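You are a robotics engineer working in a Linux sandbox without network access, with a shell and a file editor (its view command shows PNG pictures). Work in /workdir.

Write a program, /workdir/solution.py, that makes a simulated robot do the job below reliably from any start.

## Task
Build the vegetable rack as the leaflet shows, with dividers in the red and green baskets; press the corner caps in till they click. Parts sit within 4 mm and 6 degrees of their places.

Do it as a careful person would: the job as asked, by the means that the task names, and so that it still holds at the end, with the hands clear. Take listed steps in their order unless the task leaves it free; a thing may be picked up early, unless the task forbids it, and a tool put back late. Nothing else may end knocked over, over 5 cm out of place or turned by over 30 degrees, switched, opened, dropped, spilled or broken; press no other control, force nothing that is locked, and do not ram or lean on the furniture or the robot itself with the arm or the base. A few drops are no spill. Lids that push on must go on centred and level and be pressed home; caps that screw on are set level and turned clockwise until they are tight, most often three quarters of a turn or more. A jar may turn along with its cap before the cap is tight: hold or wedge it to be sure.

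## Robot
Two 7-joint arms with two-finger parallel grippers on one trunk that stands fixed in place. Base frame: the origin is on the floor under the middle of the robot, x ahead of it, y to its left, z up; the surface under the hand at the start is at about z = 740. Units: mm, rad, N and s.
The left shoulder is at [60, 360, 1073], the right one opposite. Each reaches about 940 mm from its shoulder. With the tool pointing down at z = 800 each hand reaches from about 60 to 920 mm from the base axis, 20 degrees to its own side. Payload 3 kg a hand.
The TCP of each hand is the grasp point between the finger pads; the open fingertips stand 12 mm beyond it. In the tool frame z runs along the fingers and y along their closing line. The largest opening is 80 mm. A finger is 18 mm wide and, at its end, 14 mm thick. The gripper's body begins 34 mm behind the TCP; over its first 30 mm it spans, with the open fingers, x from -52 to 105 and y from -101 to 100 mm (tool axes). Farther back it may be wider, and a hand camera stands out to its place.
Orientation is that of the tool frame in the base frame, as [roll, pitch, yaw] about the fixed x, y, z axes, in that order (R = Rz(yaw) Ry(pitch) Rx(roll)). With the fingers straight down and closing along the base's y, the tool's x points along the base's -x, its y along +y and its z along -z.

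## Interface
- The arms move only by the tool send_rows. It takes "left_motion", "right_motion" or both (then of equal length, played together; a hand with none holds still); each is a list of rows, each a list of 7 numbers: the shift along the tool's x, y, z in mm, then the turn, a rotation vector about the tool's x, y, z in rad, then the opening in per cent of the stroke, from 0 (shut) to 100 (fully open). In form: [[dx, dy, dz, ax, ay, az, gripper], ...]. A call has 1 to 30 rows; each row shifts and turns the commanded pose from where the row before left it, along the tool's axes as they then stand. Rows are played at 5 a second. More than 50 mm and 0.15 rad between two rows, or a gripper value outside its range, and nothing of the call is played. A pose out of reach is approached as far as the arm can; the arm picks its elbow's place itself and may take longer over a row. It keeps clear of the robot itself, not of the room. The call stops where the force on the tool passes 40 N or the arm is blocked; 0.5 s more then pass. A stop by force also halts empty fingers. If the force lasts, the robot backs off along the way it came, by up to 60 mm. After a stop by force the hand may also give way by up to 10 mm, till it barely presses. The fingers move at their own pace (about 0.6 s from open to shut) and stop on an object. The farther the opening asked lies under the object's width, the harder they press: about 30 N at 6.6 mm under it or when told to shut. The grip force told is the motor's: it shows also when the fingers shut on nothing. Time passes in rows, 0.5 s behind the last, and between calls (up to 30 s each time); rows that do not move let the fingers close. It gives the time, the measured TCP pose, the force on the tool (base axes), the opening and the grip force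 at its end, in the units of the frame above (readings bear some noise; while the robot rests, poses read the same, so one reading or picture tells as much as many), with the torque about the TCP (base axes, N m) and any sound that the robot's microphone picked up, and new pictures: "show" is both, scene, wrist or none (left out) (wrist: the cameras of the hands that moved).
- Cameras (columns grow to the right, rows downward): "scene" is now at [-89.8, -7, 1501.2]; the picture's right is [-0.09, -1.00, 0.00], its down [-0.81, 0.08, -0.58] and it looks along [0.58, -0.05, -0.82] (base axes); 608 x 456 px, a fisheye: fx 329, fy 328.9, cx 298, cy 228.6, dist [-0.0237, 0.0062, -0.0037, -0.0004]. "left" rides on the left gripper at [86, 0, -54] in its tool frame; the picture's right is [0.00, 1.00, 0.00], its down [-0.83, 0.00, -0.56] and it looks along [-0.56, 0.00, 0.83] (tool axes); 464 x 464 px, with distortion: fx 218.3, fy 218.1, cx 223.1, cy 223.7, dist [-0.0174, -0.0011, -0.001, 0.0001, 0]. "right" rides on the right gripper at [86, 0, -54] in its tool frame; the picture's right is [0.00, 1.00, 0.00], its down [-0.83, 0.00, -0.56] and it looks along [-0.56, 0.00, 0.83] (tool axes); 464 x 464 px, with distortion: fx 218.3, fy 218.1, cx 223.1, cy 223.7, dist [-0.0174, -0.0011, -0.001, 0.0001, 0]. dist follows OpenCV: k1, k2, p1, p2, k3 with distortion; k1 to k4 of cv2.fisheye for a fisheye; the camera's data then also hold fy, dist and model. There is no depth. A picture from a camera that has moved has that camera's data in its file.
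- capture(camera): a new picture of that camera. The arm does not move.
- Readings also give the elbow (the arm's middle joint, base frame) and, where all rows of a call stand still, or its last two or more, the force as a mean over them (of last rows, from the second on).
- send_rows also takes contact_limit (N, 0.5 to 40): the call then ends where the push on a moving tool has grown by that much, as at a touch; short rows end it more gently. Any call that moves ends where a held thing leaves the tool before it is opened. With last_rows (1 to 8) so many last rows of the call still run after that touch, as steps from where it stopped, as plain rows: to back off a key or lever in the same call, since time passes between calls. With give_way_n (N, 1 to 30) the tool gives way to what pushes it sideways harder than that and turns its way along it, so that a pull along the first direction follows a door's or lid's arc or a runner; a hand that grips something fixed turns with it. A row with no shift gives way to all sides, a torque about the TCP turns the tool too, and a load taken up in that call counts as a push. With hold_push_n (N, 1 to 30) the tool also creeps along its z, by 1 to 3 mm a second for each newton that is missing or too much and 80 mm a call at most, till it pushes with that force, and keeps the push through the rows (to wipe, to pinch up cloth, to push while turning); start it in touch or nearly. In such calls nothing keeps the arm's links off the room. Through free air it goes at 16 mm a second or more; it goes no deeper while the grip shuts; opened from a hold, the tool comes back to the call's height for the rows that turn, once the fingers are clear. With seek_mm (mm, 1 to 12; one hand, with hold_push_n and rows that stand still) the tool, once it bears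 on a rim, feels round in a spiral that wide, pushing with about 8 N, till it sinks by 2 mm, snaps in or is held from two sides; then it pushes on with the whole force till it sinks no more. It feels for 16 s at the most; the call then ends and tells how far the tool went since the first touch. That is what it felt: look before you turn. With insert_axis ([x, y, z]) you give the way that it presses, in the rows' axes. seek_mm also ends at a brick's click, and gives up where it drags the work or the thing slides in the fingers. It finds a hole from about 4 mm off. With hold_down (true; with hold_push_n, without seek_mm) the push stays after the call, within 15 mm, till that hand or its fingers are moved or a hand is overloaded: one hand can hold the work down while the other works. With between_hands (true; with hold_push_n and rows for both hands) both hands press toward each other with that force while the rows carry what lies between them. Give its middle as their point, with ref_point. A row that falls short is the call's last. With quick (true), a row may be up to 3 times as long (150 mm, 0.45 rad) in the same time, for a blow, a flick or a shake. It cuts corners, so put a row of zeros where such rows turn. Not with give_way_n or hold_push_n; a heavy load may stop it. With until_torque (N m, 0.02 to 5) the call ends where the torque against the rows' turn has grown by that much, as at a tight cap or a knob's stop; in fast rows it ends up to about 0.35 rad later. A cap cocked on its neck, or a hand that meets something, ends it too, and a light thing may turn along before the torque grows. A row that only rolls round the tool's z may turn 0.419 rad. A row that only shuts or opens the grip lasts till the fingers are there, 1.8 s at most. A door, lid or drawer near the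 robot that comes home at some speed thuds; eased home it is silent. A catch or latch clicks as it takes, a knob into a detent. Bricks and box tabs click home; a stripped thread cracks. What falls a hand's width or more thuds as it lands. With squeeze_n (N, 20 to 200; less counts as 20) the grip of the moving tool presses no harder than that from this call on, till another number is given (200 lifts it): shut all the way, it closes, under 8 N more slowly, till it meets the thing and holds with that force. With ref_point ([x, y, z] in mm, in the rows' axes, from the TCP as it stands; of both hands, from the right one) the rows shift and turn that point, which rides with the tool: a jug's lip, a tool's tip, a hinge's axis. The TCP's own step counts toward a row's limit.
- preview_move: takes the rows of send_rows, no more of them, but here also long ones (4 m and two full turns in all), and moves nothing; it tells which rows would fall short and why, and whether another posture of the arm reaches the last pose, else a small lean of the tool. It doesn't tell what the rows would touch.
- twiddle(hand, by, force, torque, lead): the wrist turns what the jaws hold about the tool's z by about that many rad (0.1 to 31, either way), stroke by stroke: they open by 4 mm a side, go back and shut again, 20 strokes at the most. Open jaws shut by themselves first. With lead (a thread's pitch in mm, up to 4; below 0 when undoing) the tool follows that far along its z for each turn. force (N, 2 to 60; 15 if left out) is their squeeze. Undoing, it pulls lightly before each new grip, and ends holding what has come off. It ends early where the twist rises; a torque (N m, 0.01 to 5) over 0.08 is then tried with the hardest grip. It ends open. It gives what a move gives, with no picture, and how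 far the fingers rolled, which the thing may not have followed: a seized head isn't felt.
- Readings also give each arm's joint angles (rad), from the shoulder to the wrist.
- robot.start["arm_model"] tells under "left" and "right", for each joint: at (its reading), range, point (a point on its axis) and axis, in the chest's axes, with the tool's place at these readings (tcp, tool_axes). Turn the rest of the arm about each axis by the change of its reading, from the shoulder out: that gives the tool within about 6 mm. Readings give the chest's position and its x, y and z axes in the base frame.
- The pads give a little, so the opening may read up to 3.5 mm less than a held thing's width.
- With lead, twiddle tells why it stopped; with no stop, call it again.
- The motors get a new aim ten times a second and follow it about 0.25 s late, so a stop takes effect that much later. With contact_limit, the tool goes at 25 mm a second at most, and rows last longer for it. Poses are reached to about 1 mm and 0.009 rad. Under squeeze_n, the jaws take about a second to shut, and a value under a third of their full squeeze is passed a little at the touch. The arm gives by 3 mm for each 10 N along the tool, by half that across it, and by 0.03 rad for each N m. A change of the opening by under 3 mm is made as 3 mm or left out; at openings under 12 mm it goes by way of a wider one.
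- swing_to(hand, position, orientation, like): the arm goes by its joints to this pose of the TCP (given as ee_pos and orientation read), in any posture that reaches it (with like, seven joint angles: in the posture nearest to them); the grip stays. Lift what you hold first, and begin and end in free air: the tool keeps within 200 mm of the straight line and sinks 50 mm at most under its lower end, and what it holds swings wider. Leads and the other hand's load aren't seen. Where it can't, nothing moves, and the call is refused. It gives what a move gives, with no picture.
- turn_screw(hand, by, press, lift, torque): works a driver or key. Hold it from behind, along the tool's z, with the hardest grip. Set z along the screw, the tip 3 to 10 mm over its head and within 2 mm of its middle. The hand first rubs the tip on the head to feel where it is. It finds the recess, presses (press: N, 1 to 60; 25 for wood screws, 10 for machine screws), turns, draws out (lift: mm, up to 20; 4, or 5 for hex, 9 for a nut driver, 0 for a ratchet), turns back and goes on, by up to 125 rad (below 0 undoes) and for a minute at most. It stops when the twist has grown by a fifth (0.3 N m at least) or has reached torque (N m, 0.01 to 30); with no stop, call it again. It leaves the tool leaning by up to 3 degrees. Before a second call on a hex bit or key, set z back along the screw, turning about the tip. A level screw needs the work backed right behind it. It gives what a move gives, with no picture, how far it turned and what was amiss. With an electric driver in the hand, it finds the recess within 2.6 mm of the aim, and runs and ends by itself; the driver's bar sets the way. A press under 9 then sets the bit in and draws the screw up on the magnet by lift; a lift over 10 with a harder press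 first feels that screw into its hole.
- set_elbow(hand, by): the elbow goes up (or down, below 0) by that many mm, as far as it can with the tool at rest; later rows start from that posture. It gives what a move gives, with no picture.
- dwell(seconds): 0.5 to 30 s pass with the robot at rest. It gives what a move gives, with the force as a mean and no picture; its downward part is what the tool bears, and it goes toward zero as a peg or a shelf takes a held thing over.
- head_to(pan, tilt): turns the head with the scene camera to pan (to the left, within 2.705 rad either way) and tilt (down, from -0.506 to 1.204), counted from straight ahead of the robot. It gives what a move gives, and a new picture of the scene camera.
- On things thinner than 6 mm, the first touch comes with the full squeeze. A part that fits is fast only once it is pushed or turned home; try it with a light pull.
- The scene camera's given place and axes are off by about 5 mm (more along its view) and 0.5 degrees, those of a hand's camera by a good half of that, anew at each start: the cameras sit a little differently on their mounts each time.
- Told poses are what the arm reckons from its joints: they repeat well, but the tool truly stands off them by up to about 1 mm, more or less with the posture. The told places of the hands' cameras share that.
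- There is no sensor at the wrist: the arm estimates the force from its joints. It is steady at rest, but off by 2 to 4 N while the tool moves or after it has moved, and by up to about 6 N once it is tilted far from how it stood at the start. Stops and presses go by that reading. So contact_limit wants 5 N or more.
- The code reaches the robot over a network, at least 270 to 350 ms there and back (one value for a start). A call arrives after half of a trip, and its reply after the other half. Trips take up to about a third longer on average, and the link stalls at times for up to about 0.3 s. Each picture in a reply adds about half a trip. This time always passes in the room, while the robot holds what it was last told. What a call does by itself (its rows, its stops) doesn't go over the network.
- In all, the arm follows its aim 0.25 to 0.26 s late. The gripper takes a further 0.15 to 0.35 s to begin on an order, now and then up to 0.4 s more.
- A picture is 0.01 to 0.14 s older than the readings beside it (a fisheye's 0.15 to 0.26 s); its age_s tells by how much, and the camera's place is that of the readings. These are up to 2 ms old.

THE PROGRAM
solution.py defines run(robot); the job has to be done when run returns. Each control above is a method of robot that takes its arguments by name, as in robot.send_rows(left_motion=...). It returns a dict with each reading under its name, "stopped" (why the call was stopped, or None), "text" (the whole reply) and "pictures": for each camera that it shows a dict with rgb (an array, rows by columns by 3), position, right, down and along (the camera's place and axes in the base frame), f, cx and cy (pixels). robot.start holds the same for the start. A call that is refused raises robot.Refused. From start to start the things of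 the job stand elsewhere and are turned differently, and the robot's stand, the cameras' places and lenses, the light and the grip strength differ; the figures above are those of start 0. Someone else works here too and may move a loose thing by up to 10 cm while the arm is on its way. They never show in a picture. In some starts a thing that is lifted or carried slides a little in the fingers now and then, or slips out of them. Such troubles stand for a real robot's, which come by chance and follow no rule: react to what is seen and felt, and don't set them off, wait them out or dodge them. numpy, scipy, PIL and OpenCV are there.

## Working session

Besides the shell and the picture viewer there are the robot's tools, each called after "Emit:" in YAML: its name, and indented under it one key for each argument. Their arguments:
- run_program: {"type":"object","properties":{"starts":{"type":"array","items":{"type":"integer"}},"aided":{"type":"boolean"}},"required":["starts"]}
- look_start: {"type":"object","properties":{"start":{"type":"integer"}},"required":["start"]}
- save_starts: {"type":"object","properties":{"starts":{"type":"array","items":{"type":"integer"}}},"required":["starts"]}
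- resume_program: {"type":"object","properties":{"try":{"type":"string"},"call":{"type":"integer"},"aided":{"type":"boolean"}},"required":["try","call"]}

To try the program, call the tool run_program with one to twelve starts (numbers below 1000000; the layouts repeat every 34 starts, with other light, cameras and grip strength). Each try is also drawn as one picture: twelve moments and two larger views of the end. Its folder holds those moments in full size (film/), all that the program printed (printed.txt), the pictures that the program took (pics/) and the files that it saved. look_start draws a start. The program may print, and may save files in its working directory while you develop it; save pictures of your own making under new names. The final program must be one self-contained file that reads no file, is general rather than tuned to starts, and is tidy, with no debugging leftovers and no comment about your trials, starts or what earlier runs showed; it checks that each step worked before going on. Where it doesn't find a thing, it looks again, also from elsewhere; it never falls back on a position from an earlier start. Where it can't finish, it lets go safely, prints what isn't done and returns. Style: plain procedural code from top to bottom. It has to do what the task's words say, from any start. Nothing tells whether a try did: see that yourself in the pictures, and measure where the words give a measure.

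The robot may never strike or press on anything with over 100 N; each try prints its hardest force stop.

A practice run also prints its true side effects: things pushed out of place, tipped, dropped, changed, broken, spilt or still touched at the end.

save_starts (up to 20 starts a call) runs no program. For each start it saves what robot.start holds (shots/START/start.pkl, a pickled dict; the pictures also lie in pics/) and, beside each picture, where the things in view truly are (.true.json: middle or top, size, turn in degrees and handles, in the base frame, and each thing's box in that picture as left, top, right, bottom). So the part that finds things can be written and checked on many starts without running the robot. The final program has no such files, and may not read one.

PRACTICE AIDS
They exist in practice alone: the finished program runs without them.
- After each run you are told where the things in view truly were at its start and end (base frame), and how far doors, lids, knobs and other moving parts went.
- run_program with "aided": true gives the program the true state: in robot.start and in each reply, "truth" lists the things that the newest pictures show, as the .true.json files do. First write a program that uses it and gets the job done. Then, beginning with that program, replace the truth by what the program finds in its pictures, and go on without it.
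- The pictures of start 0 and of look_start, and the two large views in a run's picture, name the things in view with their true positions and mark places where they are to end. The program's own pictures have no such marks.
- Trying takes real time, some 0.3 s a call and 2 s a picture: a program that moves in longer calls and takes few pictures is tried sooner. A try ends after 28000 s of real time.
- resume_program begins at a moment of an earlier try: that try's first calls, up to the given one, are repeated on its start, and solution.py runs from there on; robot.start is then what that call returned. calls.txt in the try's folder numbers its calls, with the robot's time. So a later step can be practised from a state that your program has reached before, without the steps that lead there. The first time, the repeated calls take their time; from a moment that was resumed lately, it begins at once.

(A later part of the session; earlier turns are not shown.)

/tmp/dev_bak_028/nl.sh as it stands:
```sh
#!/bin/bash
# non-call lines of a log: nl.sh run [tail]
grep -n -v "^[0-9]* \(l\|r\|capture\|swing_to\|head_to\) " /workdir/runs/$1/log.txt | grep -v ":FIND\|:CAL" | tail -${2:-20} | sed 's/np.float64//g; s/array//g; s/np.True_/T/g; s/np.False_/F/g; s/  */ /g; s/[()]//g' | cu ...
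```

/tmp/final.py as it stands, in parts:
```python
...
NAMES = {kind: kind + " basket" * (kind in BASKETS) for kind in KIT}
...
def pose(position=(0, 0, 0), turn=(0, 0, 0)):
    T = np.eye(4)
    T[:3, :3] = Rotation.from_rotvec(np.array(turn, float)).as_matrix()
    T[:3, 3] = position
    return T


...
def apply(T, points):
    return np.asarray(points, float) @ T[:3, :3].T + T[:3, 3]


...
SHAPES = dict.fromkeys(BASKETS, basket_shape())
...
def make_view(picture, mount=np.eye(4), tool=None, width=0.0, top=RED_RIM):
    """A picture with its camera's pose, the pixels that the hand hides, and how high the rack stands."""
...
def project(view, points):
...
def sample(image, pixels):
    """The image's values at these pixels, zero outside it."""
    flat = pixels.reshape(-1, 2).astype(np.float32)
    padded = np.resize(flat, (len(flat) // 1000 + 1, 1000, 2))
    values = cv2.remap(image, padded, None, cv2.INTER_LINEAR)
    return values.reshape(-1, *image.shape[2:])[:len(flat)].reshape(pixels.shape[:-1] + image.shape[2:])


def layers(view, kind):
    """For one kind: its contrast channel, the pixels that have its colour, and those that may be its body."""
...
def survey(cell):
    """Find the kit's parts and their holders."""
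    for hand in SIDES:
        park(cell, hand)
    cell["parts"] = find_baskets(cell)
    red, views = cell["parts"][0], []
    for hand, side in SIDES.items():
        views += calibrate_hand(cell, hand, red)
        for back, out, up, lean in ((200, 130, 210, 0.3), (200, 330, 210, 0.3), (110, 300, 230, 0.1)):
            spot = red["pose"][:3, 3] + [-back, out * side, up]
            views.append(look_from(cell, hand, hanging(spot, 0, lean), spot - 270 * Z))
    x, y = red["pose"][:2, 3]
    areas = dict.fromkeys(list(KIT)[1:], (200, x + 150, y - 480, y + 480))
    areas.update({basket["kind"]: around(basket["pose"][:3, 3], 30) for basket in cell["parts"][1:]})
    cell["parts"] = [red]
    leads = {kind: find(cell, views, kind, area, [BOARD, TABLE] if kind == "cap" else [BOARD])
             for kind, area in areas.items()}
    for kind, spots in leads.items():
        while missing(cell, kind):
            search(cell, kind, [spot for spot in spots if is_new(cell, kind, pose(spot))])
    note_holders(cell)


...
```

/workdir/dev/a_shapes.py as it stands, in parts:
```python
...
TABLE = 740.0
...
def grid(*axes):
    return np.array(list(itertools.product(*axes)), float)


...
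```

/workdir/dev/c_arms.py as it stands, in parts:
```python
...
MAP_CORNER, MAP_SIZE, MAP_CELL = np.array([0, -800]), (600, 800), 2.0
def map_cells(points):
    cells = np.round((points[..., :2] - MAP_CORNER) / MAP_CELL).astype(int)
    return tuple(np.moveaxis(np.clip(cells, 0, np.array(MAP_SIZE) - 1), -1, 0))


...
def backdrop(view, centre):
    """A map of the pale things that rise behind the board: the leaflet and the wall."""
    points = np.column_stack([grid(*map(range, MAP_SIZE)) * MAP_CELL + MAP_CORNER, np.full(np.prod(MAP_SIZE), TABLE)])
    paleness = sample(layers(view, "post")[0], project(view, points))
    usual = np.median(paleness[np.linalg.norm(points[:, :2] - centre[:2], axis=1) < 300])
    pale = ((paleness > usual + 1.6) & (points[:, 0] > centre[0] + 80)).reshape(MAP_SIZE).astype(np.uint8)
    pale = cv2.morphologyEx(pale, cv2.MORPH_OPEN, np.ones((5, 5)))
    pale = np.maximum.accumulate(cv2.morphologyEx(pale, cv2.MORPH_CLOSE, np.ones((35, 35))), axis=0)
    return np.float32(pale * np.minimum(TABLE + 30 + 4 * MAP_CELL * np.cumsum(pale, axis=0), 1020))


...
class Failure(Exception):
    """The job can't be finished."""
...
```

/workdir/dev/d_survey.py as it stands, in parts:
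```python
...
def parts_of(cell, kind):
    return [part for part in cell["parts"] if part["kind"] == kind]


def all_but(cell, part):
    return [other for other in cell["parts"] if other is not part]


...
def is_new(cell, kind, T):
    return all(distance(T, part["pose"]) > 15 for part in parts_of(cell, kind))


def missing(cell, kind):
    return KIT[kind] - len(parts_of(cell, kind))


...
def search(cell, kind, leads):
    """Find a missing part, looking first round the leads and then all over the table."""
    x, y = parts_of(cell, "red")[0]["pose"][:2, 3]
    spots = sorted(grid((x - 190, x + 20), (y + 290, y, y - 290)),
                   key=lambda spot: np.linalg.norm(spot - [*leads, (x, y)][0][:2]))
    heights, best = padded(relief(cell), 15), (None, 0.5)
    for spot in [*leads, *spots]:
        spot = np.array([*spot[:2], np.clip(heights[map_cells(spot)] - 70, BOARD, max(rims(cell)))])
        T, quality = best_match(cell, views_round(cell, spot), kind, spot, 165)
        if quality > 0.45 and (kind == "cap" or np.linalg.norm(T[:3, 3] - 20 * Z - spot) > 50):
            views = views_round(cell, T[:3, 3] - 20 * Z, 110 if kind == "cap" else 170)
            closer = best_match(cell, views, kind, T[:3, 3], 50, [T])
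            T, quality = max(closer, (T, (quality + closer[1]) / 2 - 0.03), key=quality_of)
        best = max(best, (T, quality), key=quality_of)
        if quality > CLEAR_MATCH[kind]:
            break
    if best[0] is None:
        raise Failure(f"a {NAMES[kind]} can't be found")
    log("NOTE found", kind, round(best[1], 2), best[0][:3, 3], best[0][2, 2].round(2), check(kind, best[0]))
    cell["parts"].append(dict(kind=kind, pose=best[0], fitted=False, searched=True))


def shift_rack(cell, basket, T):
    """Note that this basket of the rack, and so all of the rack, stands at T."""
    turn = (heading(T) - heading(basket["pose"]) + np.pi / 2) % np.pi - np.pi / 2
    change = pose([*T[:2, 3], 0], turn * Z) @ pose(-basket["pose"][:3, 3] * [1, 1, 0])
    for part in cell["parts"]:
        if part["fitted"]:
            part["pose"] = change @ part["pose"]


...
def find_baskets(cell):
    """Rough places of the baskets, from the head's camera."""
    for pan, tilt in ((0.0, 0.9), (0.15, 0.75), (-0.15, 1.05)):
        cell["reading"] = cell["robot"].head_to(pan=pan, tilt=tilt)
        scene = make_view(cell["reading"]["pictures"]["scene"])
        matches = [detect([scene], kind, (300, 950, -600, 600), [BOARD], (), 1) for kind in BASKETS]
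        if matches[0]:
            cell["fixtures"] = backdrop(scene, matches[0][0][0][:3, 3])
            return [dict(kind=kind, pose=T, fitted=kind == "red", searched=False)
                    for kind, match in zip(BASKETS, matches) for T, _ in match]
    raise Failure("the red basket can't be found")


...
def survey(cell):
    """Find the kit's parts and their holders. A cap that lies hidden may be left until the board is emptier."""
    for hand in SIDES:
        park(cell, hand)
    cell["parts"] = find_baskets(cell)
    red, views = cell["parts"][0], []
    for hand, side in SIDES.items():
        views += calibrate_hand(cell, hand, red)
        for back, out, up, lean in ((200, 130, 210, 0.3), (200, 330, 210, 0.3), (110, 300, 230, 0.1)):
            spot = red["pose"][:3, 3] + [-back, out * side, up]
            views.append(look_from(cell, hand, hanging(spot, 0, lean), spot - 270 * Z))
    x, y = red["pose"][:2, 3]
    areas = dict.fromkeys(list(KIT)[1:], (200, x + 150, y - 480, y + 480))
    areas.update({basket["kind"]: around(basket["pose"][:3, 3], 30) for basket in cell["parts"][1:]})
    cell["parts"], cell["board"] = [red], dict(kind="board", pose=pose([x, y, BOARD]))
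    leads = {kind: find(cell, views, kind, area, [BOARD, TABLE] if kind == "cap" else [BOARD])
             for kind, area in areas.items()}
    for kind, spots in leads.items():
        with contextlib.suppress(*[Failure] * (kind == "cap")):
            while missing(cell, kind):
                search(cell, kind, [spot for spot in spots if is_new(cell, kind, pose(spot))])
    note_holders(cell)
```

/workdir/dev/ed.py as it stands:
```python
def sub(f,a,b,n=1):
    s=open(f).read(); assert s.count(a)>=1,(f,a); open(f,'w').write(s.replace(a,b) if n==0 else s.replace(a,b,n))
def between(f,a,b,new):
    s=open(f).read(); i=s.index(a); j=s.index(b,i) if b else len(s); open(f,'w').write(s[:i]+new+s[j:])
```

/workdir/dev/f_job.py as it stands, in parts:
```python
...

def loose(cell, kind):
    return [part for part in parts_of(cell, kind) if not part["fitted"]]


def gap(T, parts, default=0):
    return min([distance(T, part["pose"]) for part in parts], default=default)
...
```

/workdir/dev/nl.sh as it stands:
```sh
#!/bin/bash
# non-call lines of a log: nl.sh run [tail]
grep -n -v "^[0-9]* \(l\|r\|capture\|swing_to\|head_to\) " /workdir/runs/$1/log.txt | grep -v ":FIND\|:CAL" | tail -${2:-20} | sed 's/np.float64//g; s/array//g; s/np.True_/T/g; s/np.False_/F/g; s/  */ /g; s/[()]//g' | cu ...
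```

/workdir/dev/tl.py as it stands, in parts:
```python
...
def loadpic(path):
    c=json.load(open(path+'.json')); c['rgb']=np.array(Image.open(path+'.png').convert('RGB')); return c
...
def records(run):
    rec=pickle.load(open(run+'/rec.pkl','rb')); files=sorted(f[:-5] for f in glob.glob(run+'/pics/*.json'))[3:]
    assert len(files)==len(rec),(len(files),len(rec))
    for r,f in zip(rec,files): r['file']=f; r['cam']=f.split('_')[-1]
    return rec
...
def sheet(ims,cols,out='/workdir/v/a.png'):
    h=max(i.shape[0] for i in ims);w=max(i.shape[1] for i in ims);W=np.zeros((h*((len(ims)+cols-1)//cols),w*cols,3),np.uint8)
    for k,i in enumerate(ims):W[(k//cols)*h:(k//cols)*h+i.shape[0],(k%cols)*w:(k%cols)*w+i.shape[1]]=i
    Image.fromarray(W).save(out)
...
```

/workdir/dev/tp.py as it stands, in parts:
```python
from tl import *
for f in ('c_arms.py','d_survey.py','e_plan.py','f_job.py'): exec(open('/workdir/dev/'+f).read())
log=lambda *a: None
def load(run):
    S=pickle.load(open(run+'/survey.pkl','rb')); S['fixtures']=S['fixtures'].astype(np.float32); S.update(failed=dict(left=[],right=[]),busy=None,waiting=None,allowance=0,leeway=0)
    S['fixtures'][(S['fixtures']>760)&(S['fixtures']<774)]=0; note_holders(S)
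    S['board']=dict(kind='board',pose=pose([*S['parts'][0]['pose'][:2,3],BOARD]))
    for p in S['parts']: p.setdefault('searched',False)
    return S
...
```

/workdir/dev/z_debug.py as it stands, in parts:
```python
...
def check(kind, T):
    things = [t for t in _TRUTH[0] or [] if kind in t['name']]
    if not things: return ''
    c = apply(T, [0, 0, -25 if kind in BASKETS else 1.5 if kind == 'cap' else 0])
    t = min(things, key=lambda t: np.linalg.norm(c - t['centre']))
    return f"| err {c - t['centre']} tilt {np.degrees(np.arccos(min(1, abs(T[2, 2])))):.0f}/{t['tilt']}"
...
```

View /workdir/v/a.png

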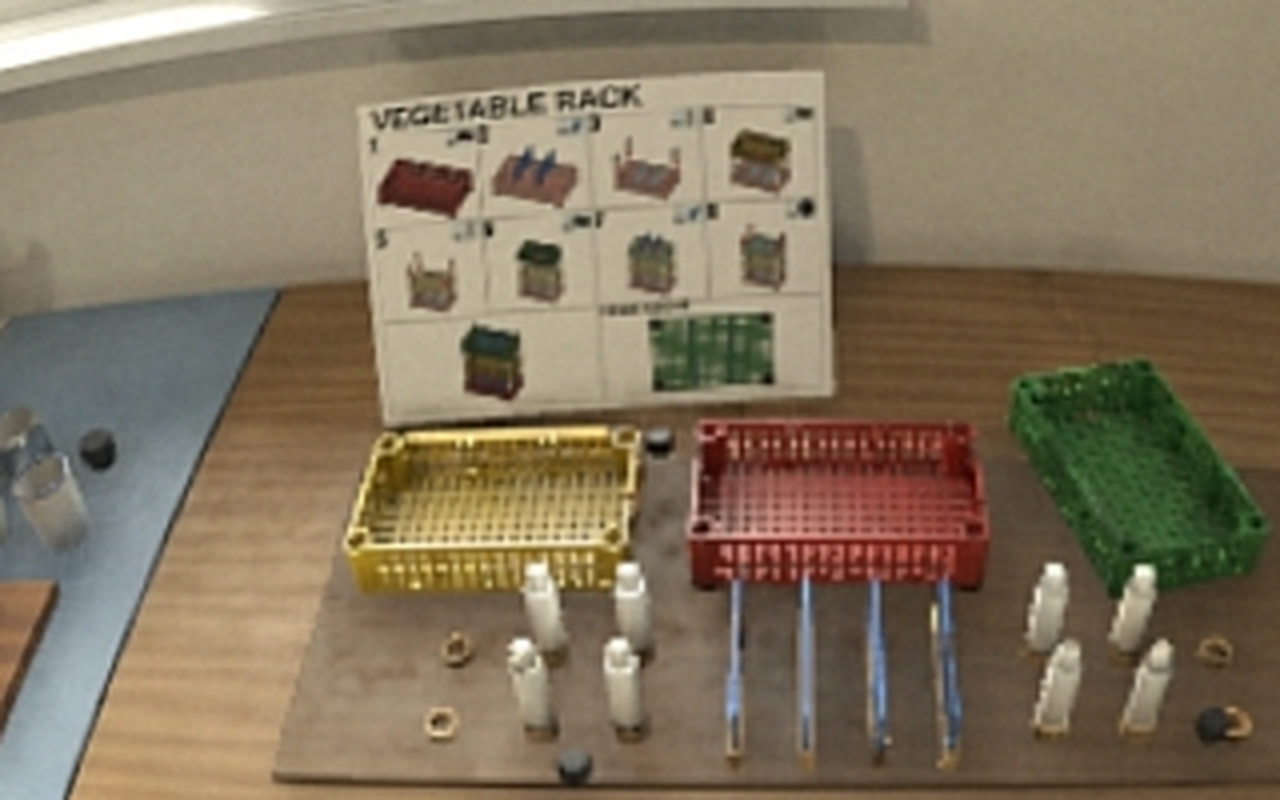

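```bash
cd /workdir/dev; cat ed.py; grep -n "" ../runs/042_start362/log.txt | grep -n -i -E "HITCH" | head; ./nl.sh 042_start362 30 200; cat ../runs/042_start362/printed.txt | tail -5
```

```text
def sub(f,a,b,n=1):
    s=open(f).read(); assert s.count(a)>=1,(f,a); open(f,'w').write(s.replace(a,b) if n==0 else s.replace(a,b,n))
def between(f,a,b,new):
    s=open(f).read(); i=s.index(a); j=s.index(b,i) if b else len(s); open(f,'w').write(s[:i]+new+s[j:])
239:239:HITCH the right arm stopped: stopped in row 4 (right hand): the held thing left the tool; the commanded pose is now the measured one
395:395:HITCH the cap wasn't seen where it had been
341:RACK green 0.88 [-0.46 -0.14 0.04] -0.0 | err [-0.17 -0.13 0.04] tilt 0/0
344:DOWN divider False True 0.1
349:HOME divider 0.99 [-0.81 -0.2 -0.46] [ 0. 0.01 -0. ] | err [-0.77 -0.04 -0.45] tilt 0/0
350:PLAN cap left 3.6 [352.31 174.46 763.95] [ 461.4 25.16 1030.01] [-1.01 0. -0. -1.4 0. 0. ] [ 0. 0. 14.]
354:PRE cap 0.84 [-0.03 0.61 -0.1 ] | err [-0.72 0.07 0.36] tilt 0/0
359:HELD cap 0.9 [-0.87 -0.01 -1.11] [0. 0.01 0. ] | err [-0.4 0.56 -0.09] tilt 1/1
360:RACK green 0.88 [-0.03 -0.26 -0.33] 0.003 | err [-1.19 -0.38 -0.32] tilt 0/0
363:DOWN cap False True 0.3
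365:PUSH 0.0 1
369:HOME cap 0.75 [ 0.43 -0.49 0.19] [0. 0. 0.] | err [-0.82 0.07 -0.3 ] tilt 0/0
370:PLAN cap left 4.7 [ 255.39 -111.1 752.43] [ 460.6 -181.29 1030. ] [ 0.92 0. -0. -0.12 0. 0. ] [-0. 0. 14.]
373:PRE cap 0.78 [-1.79 -0.58 -0.12] | err [-1.4 0.31 0.81] tilt 0/0
378:HELD cap 0.92 [-0.43 -0.67 0.24] [0. 0.02 0. ] | err [-0.96 0.25 -0.64] tilt 1/0
379:RACK green 0.9 [-0.25 -0.91 -0.52] -0.003 | err [-1.46 -0.3 -0.52] tilt 0/0
382:DOWN cap False True 0.1
384:PUSH -0.3 2
388:HOME cap 0.9 [ 0.42 0.32 -0.59] [ 0. 0. -0.] | err [-1.48 -1.06 -1.09] tilt 0/0
389:PLAN cap right 8.4 [ 258.84 -229.96 752.25] [ 575.99 -182.64 1030. ] [-0.21 -0.09 0.44 -0.19 -0.08 0.44] [ 0.62 0.62 16.72]
394:PRE cap 0.09 [ 0.66 -0.12 0. ] | err [-202.5 -49.08 -278.25] tilt 0/0
395:HITCH the cap wasn't seen where it had been
403:NOTE rack 0.78 [ 0.61 0.88 -0.06] | err [-0.83 0.59 -0.06] tilt 0/0
410:NOTE search cap [ 258.84 -229.96 752. ] [0.32, [ 115.21, -271.63, 774.94], 0.47, F, 0.27, [ 150.62, -313.87, 779.02], -1.0, F, 0.22, [ 194.69, -232.17, 775.56], -0.88, F]
417:NOTE search cap [ 329.18 -368.43 752. ] [0.47, [ 236.24, -530.63, 776.55], 0.0, F, 0.43, [ 187.25, -440.41, 751.15], 0.47, F, 0.33, [ 233.98, -536.18, 788.95], -0.36, F]
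424:NOTE search cap [329.18 -78.43 752. ] [0.35, [193.16, -22.01, 775.03], 0.47, F, 0.32, [ 224.27, -198.44, 752. ], 1.0, T, 0.21, [ 207.09, -163.09, 822.28], -0.22, F]
432:NOTE search cap [ 539.18 -368.43 752. ] [0.41, [ 569.61, -206.74, 750.85], 0.47, T, 0.27, [ 495.61, -223.87, 872.15], 0.86, F, 0.25, [ 488.51, -227.14, 874.71], 0.92, F]
439:NOTE search cap [539.18 -78.43 929. ] [0.41, [578.18, -51.59, 996.47], 0.0, T, 0.33, [ 557.68, -124.13, 995.04], 0.47, T, 0.3, [668.11, 65.85, 932.97], -0.61, F]
447:NOTE search cap [329.18 211.57 752. ] [0.38, [182.14, 331.76, 774.99], 0.47, F, 0.38, [164.88, 307.4 , 774.89], 0.47, F, 0.2, [225.88, 168. , 753.71], -0.38, T]
454:NOTE search cap [539.18 211.57 752. ] [0.55, [705.82, 68.95, 766.05], 0.05, T, 0.55, [705.81, 68.79, 765.93], 0.05, T, 0.54, [705.05, 69.52, 766.68], 0.04, T]
461:NOTE search cap [705.82 68.95 766.05] [0.47, [707.81, 67.75, 769.64], 0.88, T, 0.46, [708.76, 68.13, 767.79], 0.93, T, 0.45, [710.68, 67.88, 762.54], -0.57, T]
463:cpu 238.758157626 real 1369.6574931144714
Trying again, as the right arm stopped: stopped in row 4 (right hand): the held thing left the tool; the commanded pose is now the measured one.
Stopped, as a cap can't be found. Not done: caps on the green basket.
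```

View /workdir/runs/042_start362/pics/004_scene.png

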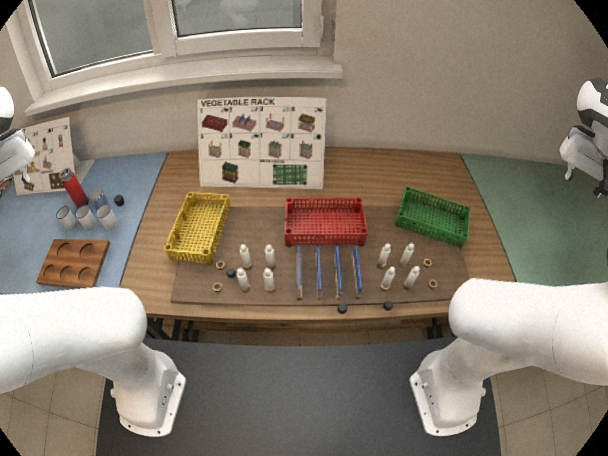

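```bash
cd /workdir/dev; sed -n 228,275p ../runs/042_start362/log.txt | cut -c1-230; cat > t73.py <<'E'
from tp import *
import sys
R=records(sys.argv[1]); last=None
for r in R:
    caps=sorted(tuple(np.round(t['centre']).astype(int)) for t in (r['truth'] or []) if 'cap' in t['name'] and t['centre'][0]<330)
    if caps: print(r['n'],r['cam'],caps)
E
python3 t73.py ../runs/042_start362 | sed 's/np.int64//g' | tail -40
```

```text
161 r 1  t 434.2 [461.9, -181.1, 968.9] [-3.137, -0.285, -2.369] F [0.4, 1.7, 2.0] w 44.2 q [-0.19 -0.04  0.64  2.35 -0.08  1.09 -0.28]
162 r 2  t 435.6 [461.6, -181.3, 1018.9] [-3.137, -0.285, -2.369] F [-0.2, -0.6, 2.1] w 44.2 q [-0.18 -0.13  0.62  2.29 -0.03  1.22 -0.34]
163 capture right taken
HOME post 0.81 [ 0.41 -0.2   0.66] [-0.  0.  0.] | err [-0.56  0.34  0.66] tilt 0/0
PLAN post right 7.8 [ 314.44 -294.26  799.99] [ 577.   -181.58  950.  ] [-0.01 -0.    0.3  -0.44 -0.13  0.27] [ 0.  0. 19.]
166 r 11  t 440.6 [314.9, -295.4, 875.0] [-3.135, -0.307, -2.878] F [1.7, 0.5, 0.4] w 44.2 q [-0.23 -0.33  0.56  2.94  0.23  0.81 -0.18]
167 capture right taken
PRE post 0.85 [ 0.43 -0.48  0.02] | err [-0.13  0.26  0.01] tilt 0/0
168 r 12 9 t 444.5 [315.4, -294.2, 818.4] [3.14, -0.298, -2.876] F [0.9, -0.2, 0.8] w 44.2 q [-0.31 -0.07  0.59  2.95  0.08  0.55 -0.07]
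169 r 1  t 446.5 [315.5, -294.3, 818.5] [3.14, -0.297, -2.876] F [1.0, -0.1, 0.9] w 21.2 q [-0.31 -0.07  0.59  2.95  0.08  0.55 -0.07]
170 r 14  t 448.2 [332.8, -289.0, 934.5] [3.138, -0.293, -2.848] F [-0.2, -0.2, 1.2] w 0.0 q [-0.22 -0.48  0.52  2.85  0.25  1.03 -0.24] stopped in row 4 (right hand): the held thing left the tool; the commanded pose is now the me
HITCH the right arm stopped: stopped in row 4 (right hand): the held thing left the tool; the commanded pose is now the measured one
171 r 1  t 449.7 [332.8, -289.1, 934.4] [3.138, -0.295, -2.848] F [0.5, -0.5, 1.2] w 44.0 q [-0.22 -0.48  0.52  2.85  0.25  1.03 -0.24] heard: thud
172 r 2  t 450.9 [332.5, -289.1, 984.4] [3.138, -0.293, -2.848] F [1.8, -0.9, 1.6] w 44.0 q [-0.2  -0.6   0.47  2.79  0.24  1.21 -0.25]
173 r 13  t 454.7 [480.0, -58.4, 1059.6] [3.14, -0.001, 2.689] F [1.5, 1.0, 0.7] w 80.0 q [-0.39 -0.14  0.99  2.19  0.14  1.03  0.97]
174 capture right taken
175 r 9  t 457.9 [481.0, -101.2, 1059.9] [3.14, 0.002, -2.59] F [0.0, 0.7, 0.6] w 80.0 q [-0.3  -0.21  0.82  2.27  0.18  1.03 -0.14]
176 capture right taken
177 r 8  t 460.9 [518.4, -123.4, 1060.0] [3.138, -0.002, -1.586] F [0.7, 0.5, 0.5] w 80.0 q [-0.23 -0.1   0.69  2.19  0.07  1.03 -1.14]
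178 capture right taken
NOTE rack 0.82 [-0.59  0.02 -0.07] | err [-0.72 -0.03 -0.06] tilt 0/0
179 r 18  t 467.4 [315.1, -251.2, 1071.9] [-3.098, -0.016, 2.388] F [0.9, 0.7, 2.2] w 80.0 q [-0.4  -1.11  0.66  2.76  0.56  1.46  0.59]
180 capture right taken
181 r 9  t 470.6 [333.1, -288.4, 984.3] [3.138, -0.2, -2.88] F [1.4, 0.5, 2.5] w 80.0 q [-0.3  -0.71  0.58  2.84  0.38  1.17 -0.33]
182 capture right taken
183 r 9  t 473.9 [361.6, -327.0, 923.4] [2.908, -0.105, -1.874] F [1.6, 1.3, 1.6] w 80.0 q [-0.25 -0.37  0.39  2.83  0.17  0.93 -1.28]
184 capture right taken
NOTE search post [ 332.91 -288.9   752.  ] [(np.float64(0.85), array([ 299.02, -248.73,  767.67]), np.float64(-0.19), np.True_), (np.float64(0.84), array([ 299.01, -248.76,  767.91]), np.float64(-0.19), np.True_), (np.float64(0.81
185 r 19  t 483.3 [306.5, -194.1, 960.4] [-2.908, -0.092, 2.561] F [1.4, 1.1, 2.0] w 80.0 q [-0.32 -0.76  0.96  2.78  0.58  1.22  0.67]
186 capture right taken
187 r 9  t 486.6 [313.6, -242.4, 922.6] [3.135, -0.349, -2.704] F [-1.9, 0.3, 0.4] w 80.0 q [-0.27 -0.48  0.76  2.82  0.35  1.07 -0.29]
188 capture right taken
189 r 10  t 490.0 [331.8, -281.8, 1021.2] [3.006, -0.063, -1.7] F [-0.9, -0.6, -0.3] w 80.0 q [-0.07 -0.76  0.34  2.82  0.23  1.21 -1.37]
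190 capture right taken
NOTE search post [ 299.02 -248.73  767.67] [(np.float64(0.84), array([ 298.72, -248.91,  768.38]), np.float64(0.18), np.True_), (np.float64(0.84), array([ 298.71, -248.91,  768.35]), np.float64(0.18), np.True_), (np.float64(0.84),
NOTE found post 0.84 [ 298.72 -248.91  768.38] 0.18 | err [-0.28  0.09  0.38] tilt 80/101
PLAN post right 17.5 [ 298.72 -248.91  768.38] [ 576.62 -181.44  950.  ] [ 1.45  0.79  0.05 -0.45  0.26 -0.54] [ 0.  0. 24.]
193 r 22  t 504.9 [309.1, -270.0, 826.7] [3.081, -0.794, 2.066] F [-0.3, 0.0, 2.0] w 30.8 q [-0.37  0.04  0.36  2.88  0.96  0.9   0.22]
194 capture right taken
PRE post 0.93 [-0.12 -1.59 -0.07] | err [-0.4  -1.5   0.31] tilt 80/101
195 r 11 9 t 508.7 [308.7, -271.8, 772.0] [3.079, -0.792, 2.061] F [0.1, -0.2, 3.2] w 30.8 q [-0.42  0.29  0.4   2.81  1.02  0.73  0.1 ]
196 r 1  t 510.2 [308.7, -271.8, 772.0] [3.079, -0.792, 2.061] F [0.1, -0.1, 3.0] w 21.2 q [-0.42  0.29  0.4   2.81  1.02  0.73  0.1 ]
197 r 25  t 516.0 [577.0, -182.0, 1038.3] [3.136, 0.604, -2.36] F [0.3, 1.5, 2.3] w 21.2 q [-0.14 -0.13  0.49  2.44  0.9   0.39 -1.2 ]
198 capture right taken
HELD post 0.82 [-0.11  1.62 -0.3 ] [-0.   -0.01  0.  ] | err [-0.21 -0.76  0.62] tilt 1/178
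RACK yellow 0.89 [-0.47 -0.47  0.26] 0.002 | err [-1.18 -0.51  0.26] tilt 0/0
199 r 3  t 518.5 [577.8, -182.0, 1004.4] [-3.131, 0.592, -2.36] F [0.2, 1.0, 1.7] w 21.2 q [-0.12 -0.04  0.5   2.45  0.95  0.29 -1.26]
200 r 10 8 t 521.4 [577.6, -182.6, 975.2] [-3.136, 0.595, -2.358] F [0.8, -0.1, 4.6] w 21.2 q [-0.11  0.03  0.5   2.44  1.07  0.23 -1.4 ] stopped in row 10 (right hand): the force on the tool changed by as much as was asked; the c
118 left [((255), (-112), (753))]
123 left [((255), (-112), (753))]
127 left [((255), (-112), (753))]
131 left [((255), (-112), (753))]
136 left [((255), (-112), (753))]
140 left [((255), (-112), (753))]
144 left [((255), (-112), (753))]
149 left [((255), (-112), (753))]
154 right [((255), (-112), (753))]
158 right [((255), (-112), (753))]
163 right [((255), (-112), (753))]
167 right [((255), (-112), (753))]
174 right [((255), (-112), (753))]
176 right [((255), (-112), (753))]
178 right [((255), (-112), (753))]
180 right [((255), (-112), (753))]
182 right [((255), (-112), (753))]
184 right [((255), (-112), (753))]
186 right [((255), (-112), (753))]
188 right [((255), (-112), (753))]
190 right [((255), (-112), (753))]
194 right [((255), (-112), (753))]
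198 right [((255), (-112), (753))]
203 right [((255), (-112), (753))]
207 right [((255), (-112), (753))]
211 right [((255), (-112), (753))]
213 right [((255), (-112), (753))]
217 right [((255), (-112), (753))]
222 right [((255), (-112), (753))]
227 right [((255), (-112), (753))]
231 right [((255), (-112), (753))]
235 right [((255), (-112), (753))]
241 right [((255), (-112), (753))]
245 right [((255), (-112), (753))]
249 right [((255), (-112), (753))]
255 right [((255), (-112), (753))]
260 left [((255), (-112), (753))]
264 left [((255), (-112), (753))]
270 left [((255), (-112), (753))]
274 left [((255), (-112), (753))]
```

```bash
cd /workdir/dev; mkdir -p old/r042 && cp ?_*.py old/r042/; python3 - <<'E'
from ed import *
sub('c_arms.py','''    pale = np.maximum.accumulate(cv2.morphologyEx(pale, cv2.MORPH_CLOSE, np.ones((35, 35))), axis=0)
''','''    pale = np.maximum.accumulate(cv2.morphologyEx(pale, cv2.MORPH_CLOSE, np.ones((35, 35))), axis=0)
    pale = cv2.morphologyEx(pale, cv2.MORPH_OPEN, np.ones((1, 21)))
''')
sub('f_job.py','''def loose(cell, kind):
    return [part for part in parts_of(cell, kind) if not part["fitted"]]


''','')
sub('d_survey.py','''def all_but(cell, part):''','''def loose(cell, kind):
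    return [part for part in parts_of(cell, kind) if not part["fitted"]]


def all_but(cell, part):''')
sub('d_survey.py','''    """Find a missing part, looking first round the leads and then all over the table."""
''','''    """Find a missing part, looking first round the leads and then all over the table.

    A cap that doesn't turn up is left until the other caps are in, when the board is emptier.
    """
''')
between('d_survey.py','''    if best[0] is None:
        raise Failure(f"a {NAMES''','''

def shift_rack''','''    if best[0] is not None:
        log("NOTE found", kind, round(best[1], 2), best[0][:3, 3], best[0][2, 2].round(2), check(kind, best[0]))
        cell["parts"].append(dict(kind=kind, pose=best[0], fitted=False, searched=True))
    elif kind != "cap" or not loose(cell, kind):
        raise Failure(f"a {NAMES[kind]} can't be found")
''')
sub('d_survey.py','''        with contextlib.suppress(*[Failure] * (kind == "cap")):
            while missing(cell, kind):
                search(cell, kind, [spot for spot in spots if is_new(cell, kind, pose(spot))])
''','''        for _ in range(missing(cell, kind)):
            search(cell, kind, [spot for spot in spots if is_new(cell, kind, pose(spot))])
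''')
sub('d_survey.py','''"""Find the kit's parts and their holders. A cap that lies hidden may be left until the board is emptier."""''','''"""Find the kit's parts and their holders."""''')
E
cat all17.sh; cat final.py; cat b.sh
cat > t74.py <<'E'
from tp import *
import sys
# backdrop maps of many runs: nearest pale point relative to the rack
runs=sorted(glob.glob('../runs/04[0-2]_start*')+glob.glob('../runs/039_start*'))
ims=[]
for run in runs:
    if not os.path.exists(run+'/survey.pkl'): continue
    S=pickle.load(open(run+'/survey.pkl','rb')); f=sorted(glob.glob(run+'/pics/*_scene.json'))[1][:-5]
    red=S['parts'][0]['pose'][:3,3]
    new=backdrop(make_view(loadpic(f)),red); old=S['fixtures']>775
    i0,j0=map_cells(red)
    im=np.zeros((600,800,3),np.uint8); im[old]=(255,0,0); im[new>775]=(200,200,200)
    for p in S['parts']: im[map_cells(apply(p['pose'],SHAPES[p['kind']]['cloud']))]=(0,255,0)
    im=np.ascontiguousarray(im[i0-30:i0+170,j0-270:j0+270][::-1,::-1]); cv2.putText(im,run[-8:],(5,190),0,.6,(255,255,0),1)
    ims.append(cv2.resize(im,None,fx=.55,fy=.55,interpolation=cv2.INTER_AREA))
sheet(ims,5)
E
python3 t74.py
```

```text
#!/bin/bash
# offline plans for the latest survey of each layout
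cd /workdir/dev
python3 - <<'P' > /tmp/runs17.txt
import glob,os
L={}
for r in sorted(glob.glob('../runs/*')):
    if os.path.exists(r+'/survey.pkl'): L[int(r.split('start')[1])%34]=r
for k in sorted(L): print(L[k])
P
cat /tmp/runs17.txt | xargs -P 2 -n 1 sh -c 'echo "$(( $(echo $0 | sed s/.*start//) % 34 )) $(python3 t17.py $0 2>&1 | tr "\n" " " | cut -c1-200)"' > /tmp/out17.txt
sort -n /tmp/out17.txt
import re,sys,subprocess
s=''.join(open(f).read() for f in 'a_shapes.py b_vision.py c_arms.py d_survey.py e_plan.py f_job.py'.split())
s=re.sub(r'except Hitch as hitch:\n( *log\("HITCH", hitch\)\n)', 'except Hitch:\n', s)
s=re.sub(r'(?m)^ *(log\(|_pickle\.dump).*\n','',s)
s=re.sub(r'\n{2,}(# -{20})',r'\n\n\n\1',s)
s=re.sub(r'\n{4,}','\n\n\n',s).rstrip()+'\n'
out=sys.argv[1] if len(sys.argv)>1 else '/workdir/solution.py'
open(out,'w').write(s); compile(s,out,'exec')
for n,l in enumerate(s.split('\n'),1):
    if len(l)>120 or re.search(r'(?<![.\w"])(log|check)\(|truth|pickle|open\(',l): print(n,len(l),l)
print(len(s.split('\n')),'lines')
#!/bin/bash
cd /workdir/dev; ./mk.sh a_shapes.py b_vision.py c_arms.py d_survey.py e_plan.py f_job.py z_debug.py
```

View /workdir/v/a.png

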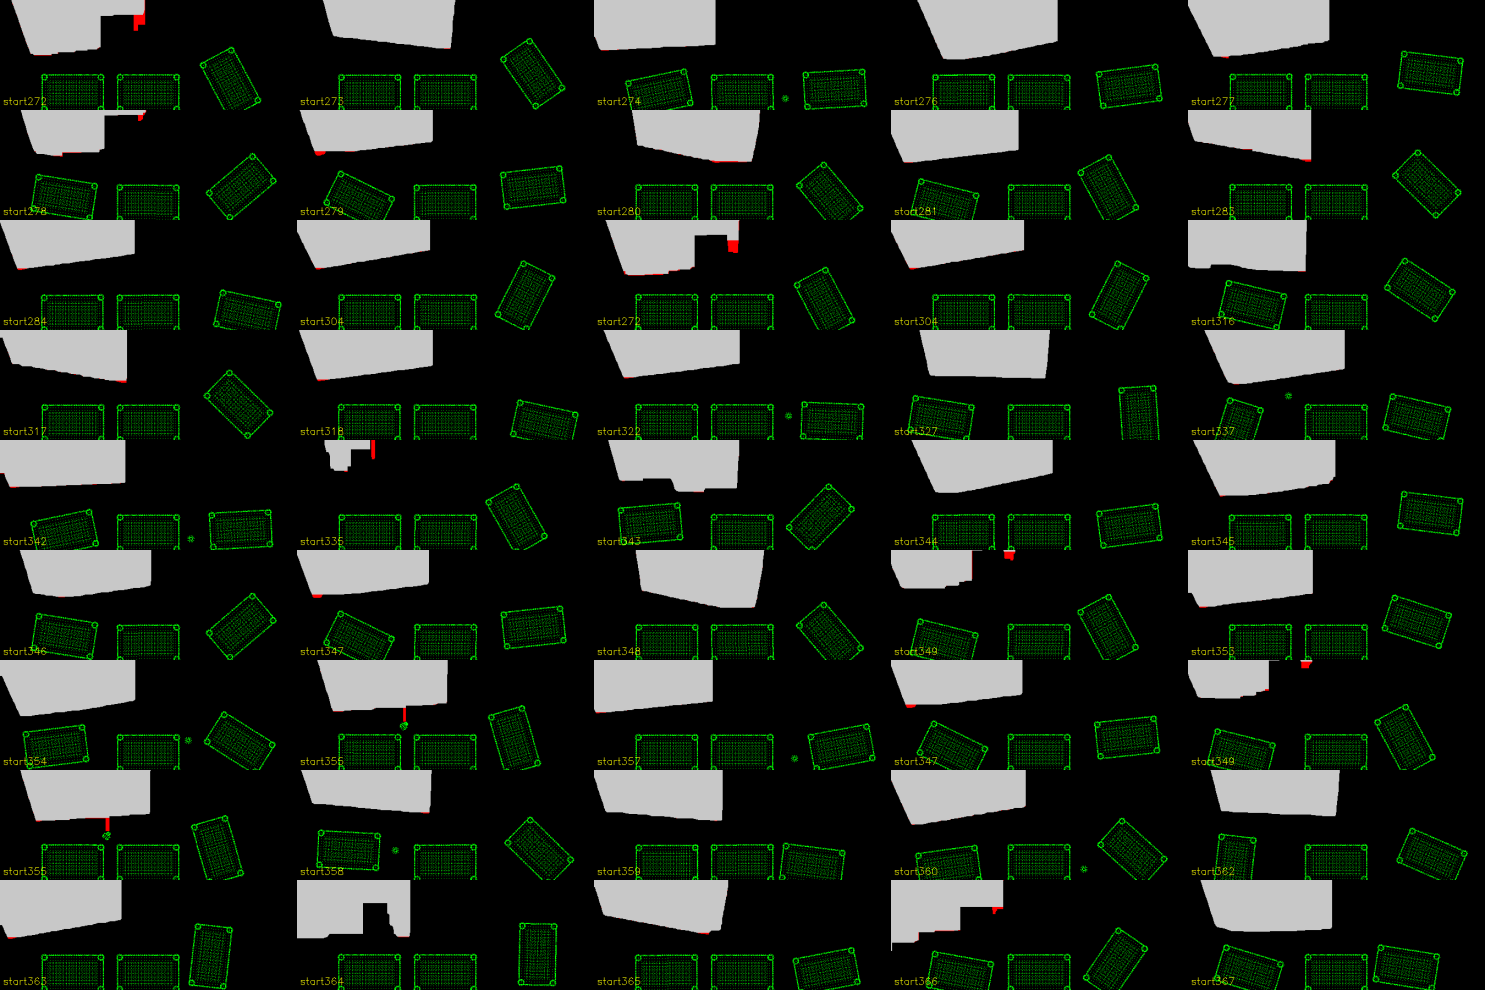

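```bash
cd /workdir/dev; cat > t75.py <<'E'
from tp import *
import sys
ims=[]
for run in ['040_start335','042_start349','040_start272','042_start366','042_start364','042_start355']:
    run='../runs/'+run
    if not os.path.exists(run): print('no',run); continue
    f=sorted(glob.glob(run+'/pics/*_scene.json'))[1][:-5]
    S=pickle.load(open(run+'/survey.pkl','rb')); c=S['parts'][0]['pose'][:3,3]
    view=make_view(loadpic(f))
    points = np.column_stack([grid(*map(range, MAP_SIZE)) * MAP_CELL + MAP_CORNER, np.full(np.prod(MAP_SIZE), TABLE)])
    px=project(view,points)
    p=sample(layers(view,'post')[0],px); usual=np.median(p[np.linalg.norm(points[:, :2] - c[:2], axis=1) < 300])
    i0,j0=map_cells(c)
    rgb=sample(view['rgb'],px).reshape(600,800,3).clip(0,255).astype(np.uint8)
    im=cv2.applyColorMap(np.clip((p-usual+1)/5*255,0,255).astype(np.uint8).reshape(600,800),cv2.COLORMAP_JET)[...,::-1]
    for k in (rgb,im): ims.append(np.ascontiguousarray(k[i0-30:i0+190,j0-190:j0+200][::-1,::-1]))
sheet(ims,4)
E
python3 t75.py
```

```text
Traceback (most recent call last):
  File "/workdir/dev/t75.py", line 8, in <module>
    S=pickle.load(open(run+'/survey.pkl','rb')); c=S['parts'][0]['pose'][:3,3]
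                  ~~~~^^^^^^^^^^^^^^^^^^^^^^^^
FileNotFoundError: [Errno 2] No such file or directory: '../runs/040_start335/survey.pkl'
```

View /workdir/v/a.png

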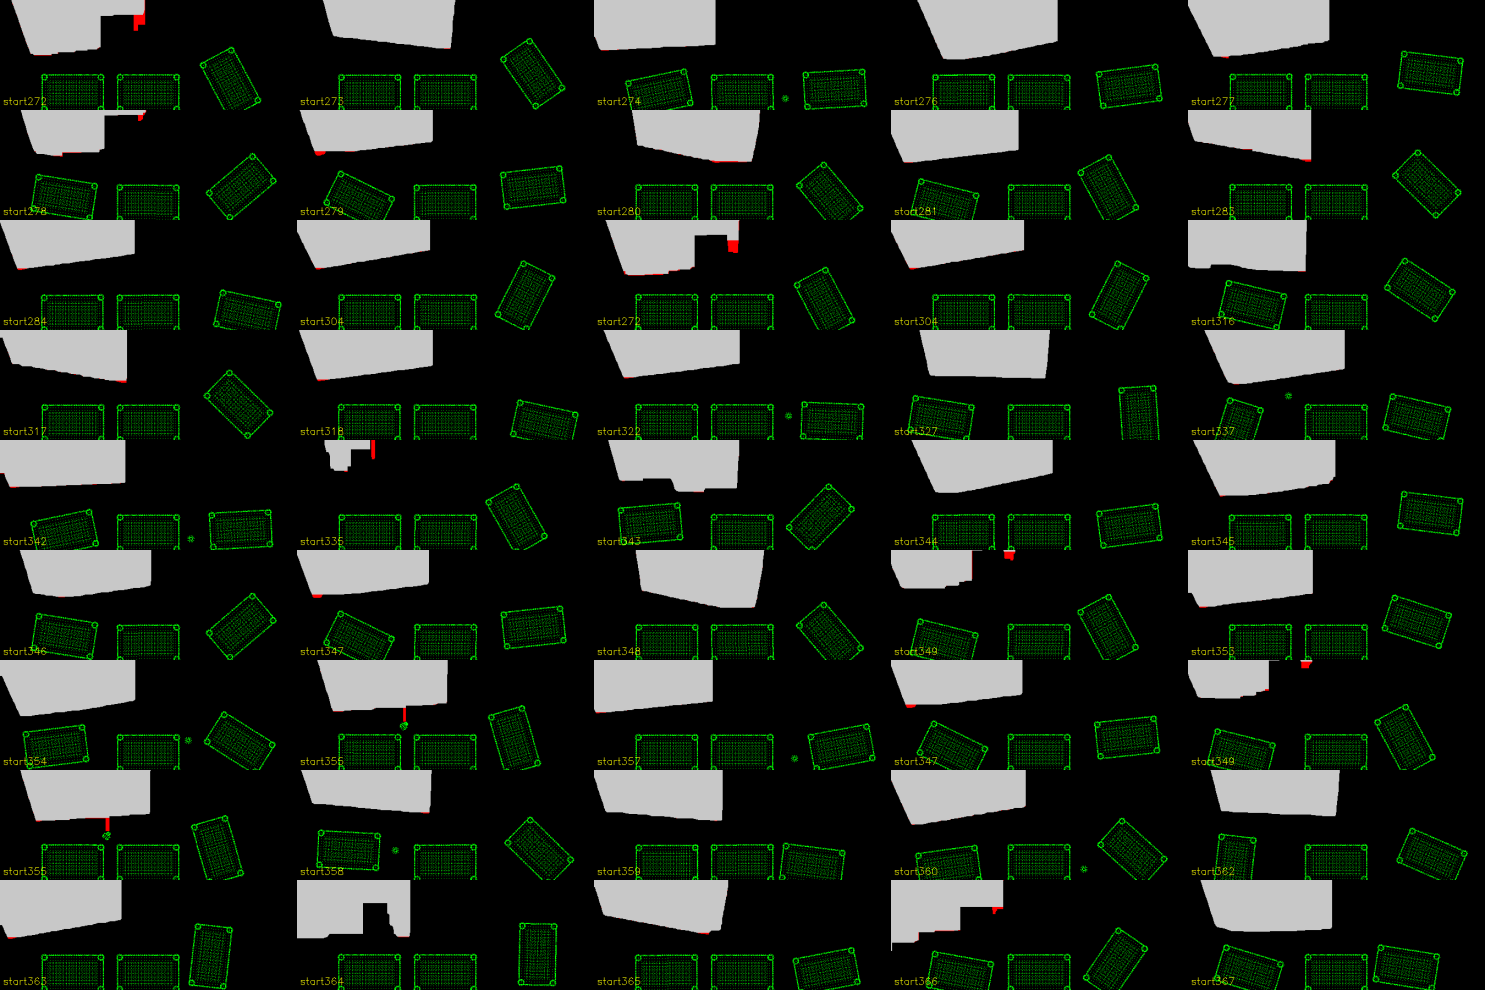

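```bash
cd /workdir/dev; sed -i 's/040_start335/041_start335/' t75.py; python3 t75.py && echo ok
```

```text
ok
```

View /workdir/v/a.png

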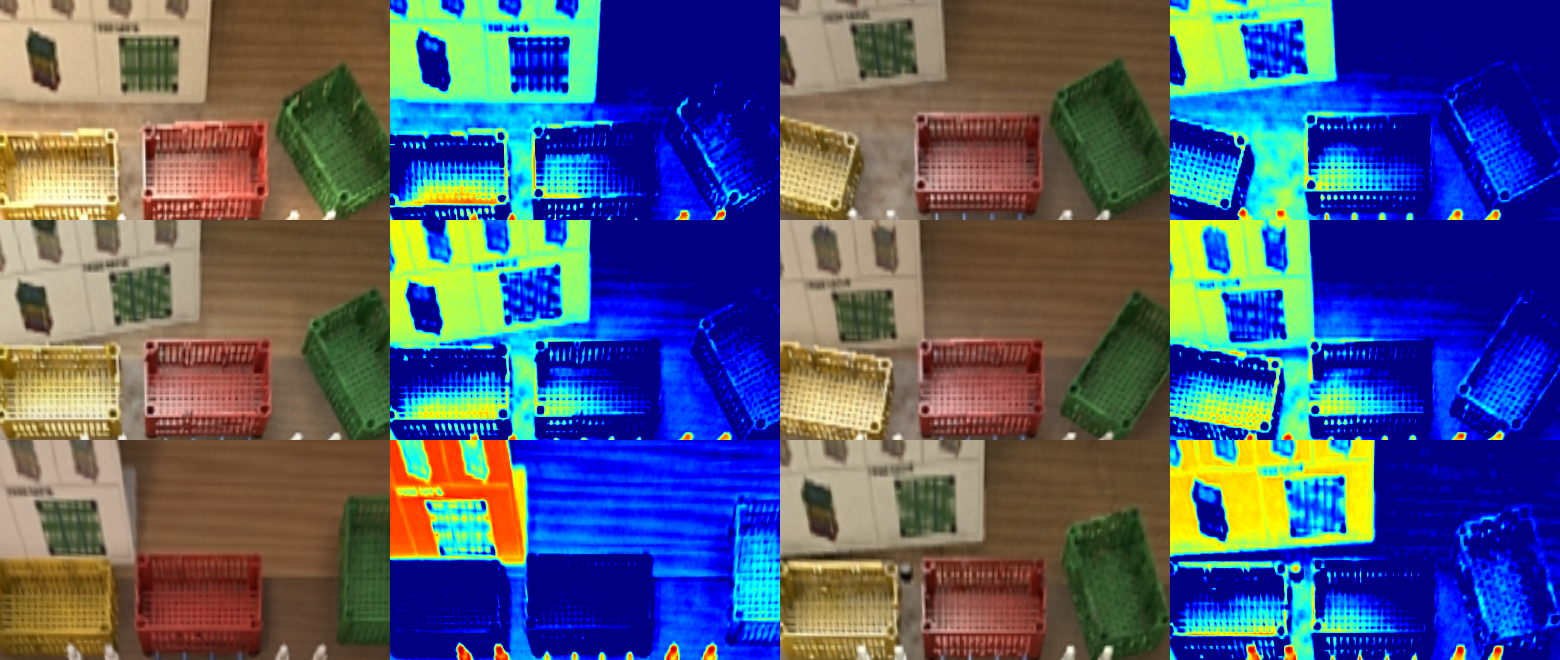

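```bash
cd /workdir/dev; python3 - <<'E'
from ed import *
sub('c_arms.py','''    usual = np.median(paleness[np.linalg.norm(points[:, :2] - centre[:2], axis=1) < 300])
    pale = ((paleness > usual + 1.6) & (points[:, 0] > centre[0] + 80)).reshape(MAP_SIZE).astype(np.uint8)
''','''    apart, behind = np.linalg.norm(points[:, :2] - centre[:2], axis=1), points[:, 0] > centre[0] + 80
    paleness -= np.median(paleness[apart < 300])
    bar = np.clip(0.75 * np.percentile(paleness[behind & (apart < 400)], 92), 1.1, 1.6)
    pale = ((paleness > bar) & behind).reshape(MAP_SIZE).astype(np.uint8)
''')
sub('t74.py',"im[old]=(255,0,0); im[new>775]=(200,200,200)","im[old]=(255,0,0); im[new>775]=(80,80,255); im[old&(new>775)]=(200,200,200)")
sub('t74.py',"sorted(glob.glob('../runs/04[0-2]_start*')+glob.glob('../runs/039_start*'))","sorted(glob.glob('../runs/04[0-2]_start*')+glob.glob('../runs/03[5-9]_start*'))[-96:]")
sub('t74.py',"fx=.55,fy=.55","fx=.4,fy=.4")
sub('t74.py',"sheet(ims,5)","sheet(ims,7)")
E
python3 t74.py
```

```text
(no output)
```

View /workdir/v/a.png

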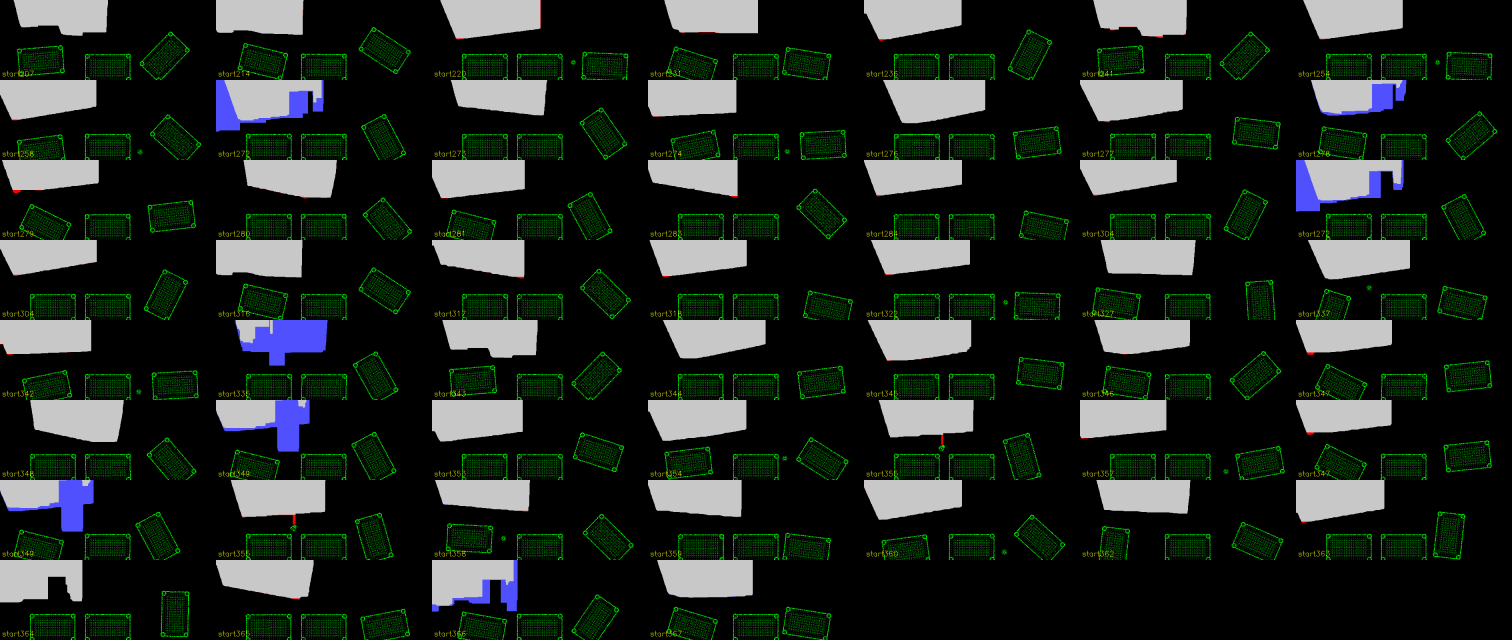

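```bash
cd /workdir/dev; sed -i 's/points\[:, 0\] > centre\[0\] + 80/points[:, 0] > centre[0] + 108/' c_arms.py; python3 t74.py
```

```text
(no output)
```

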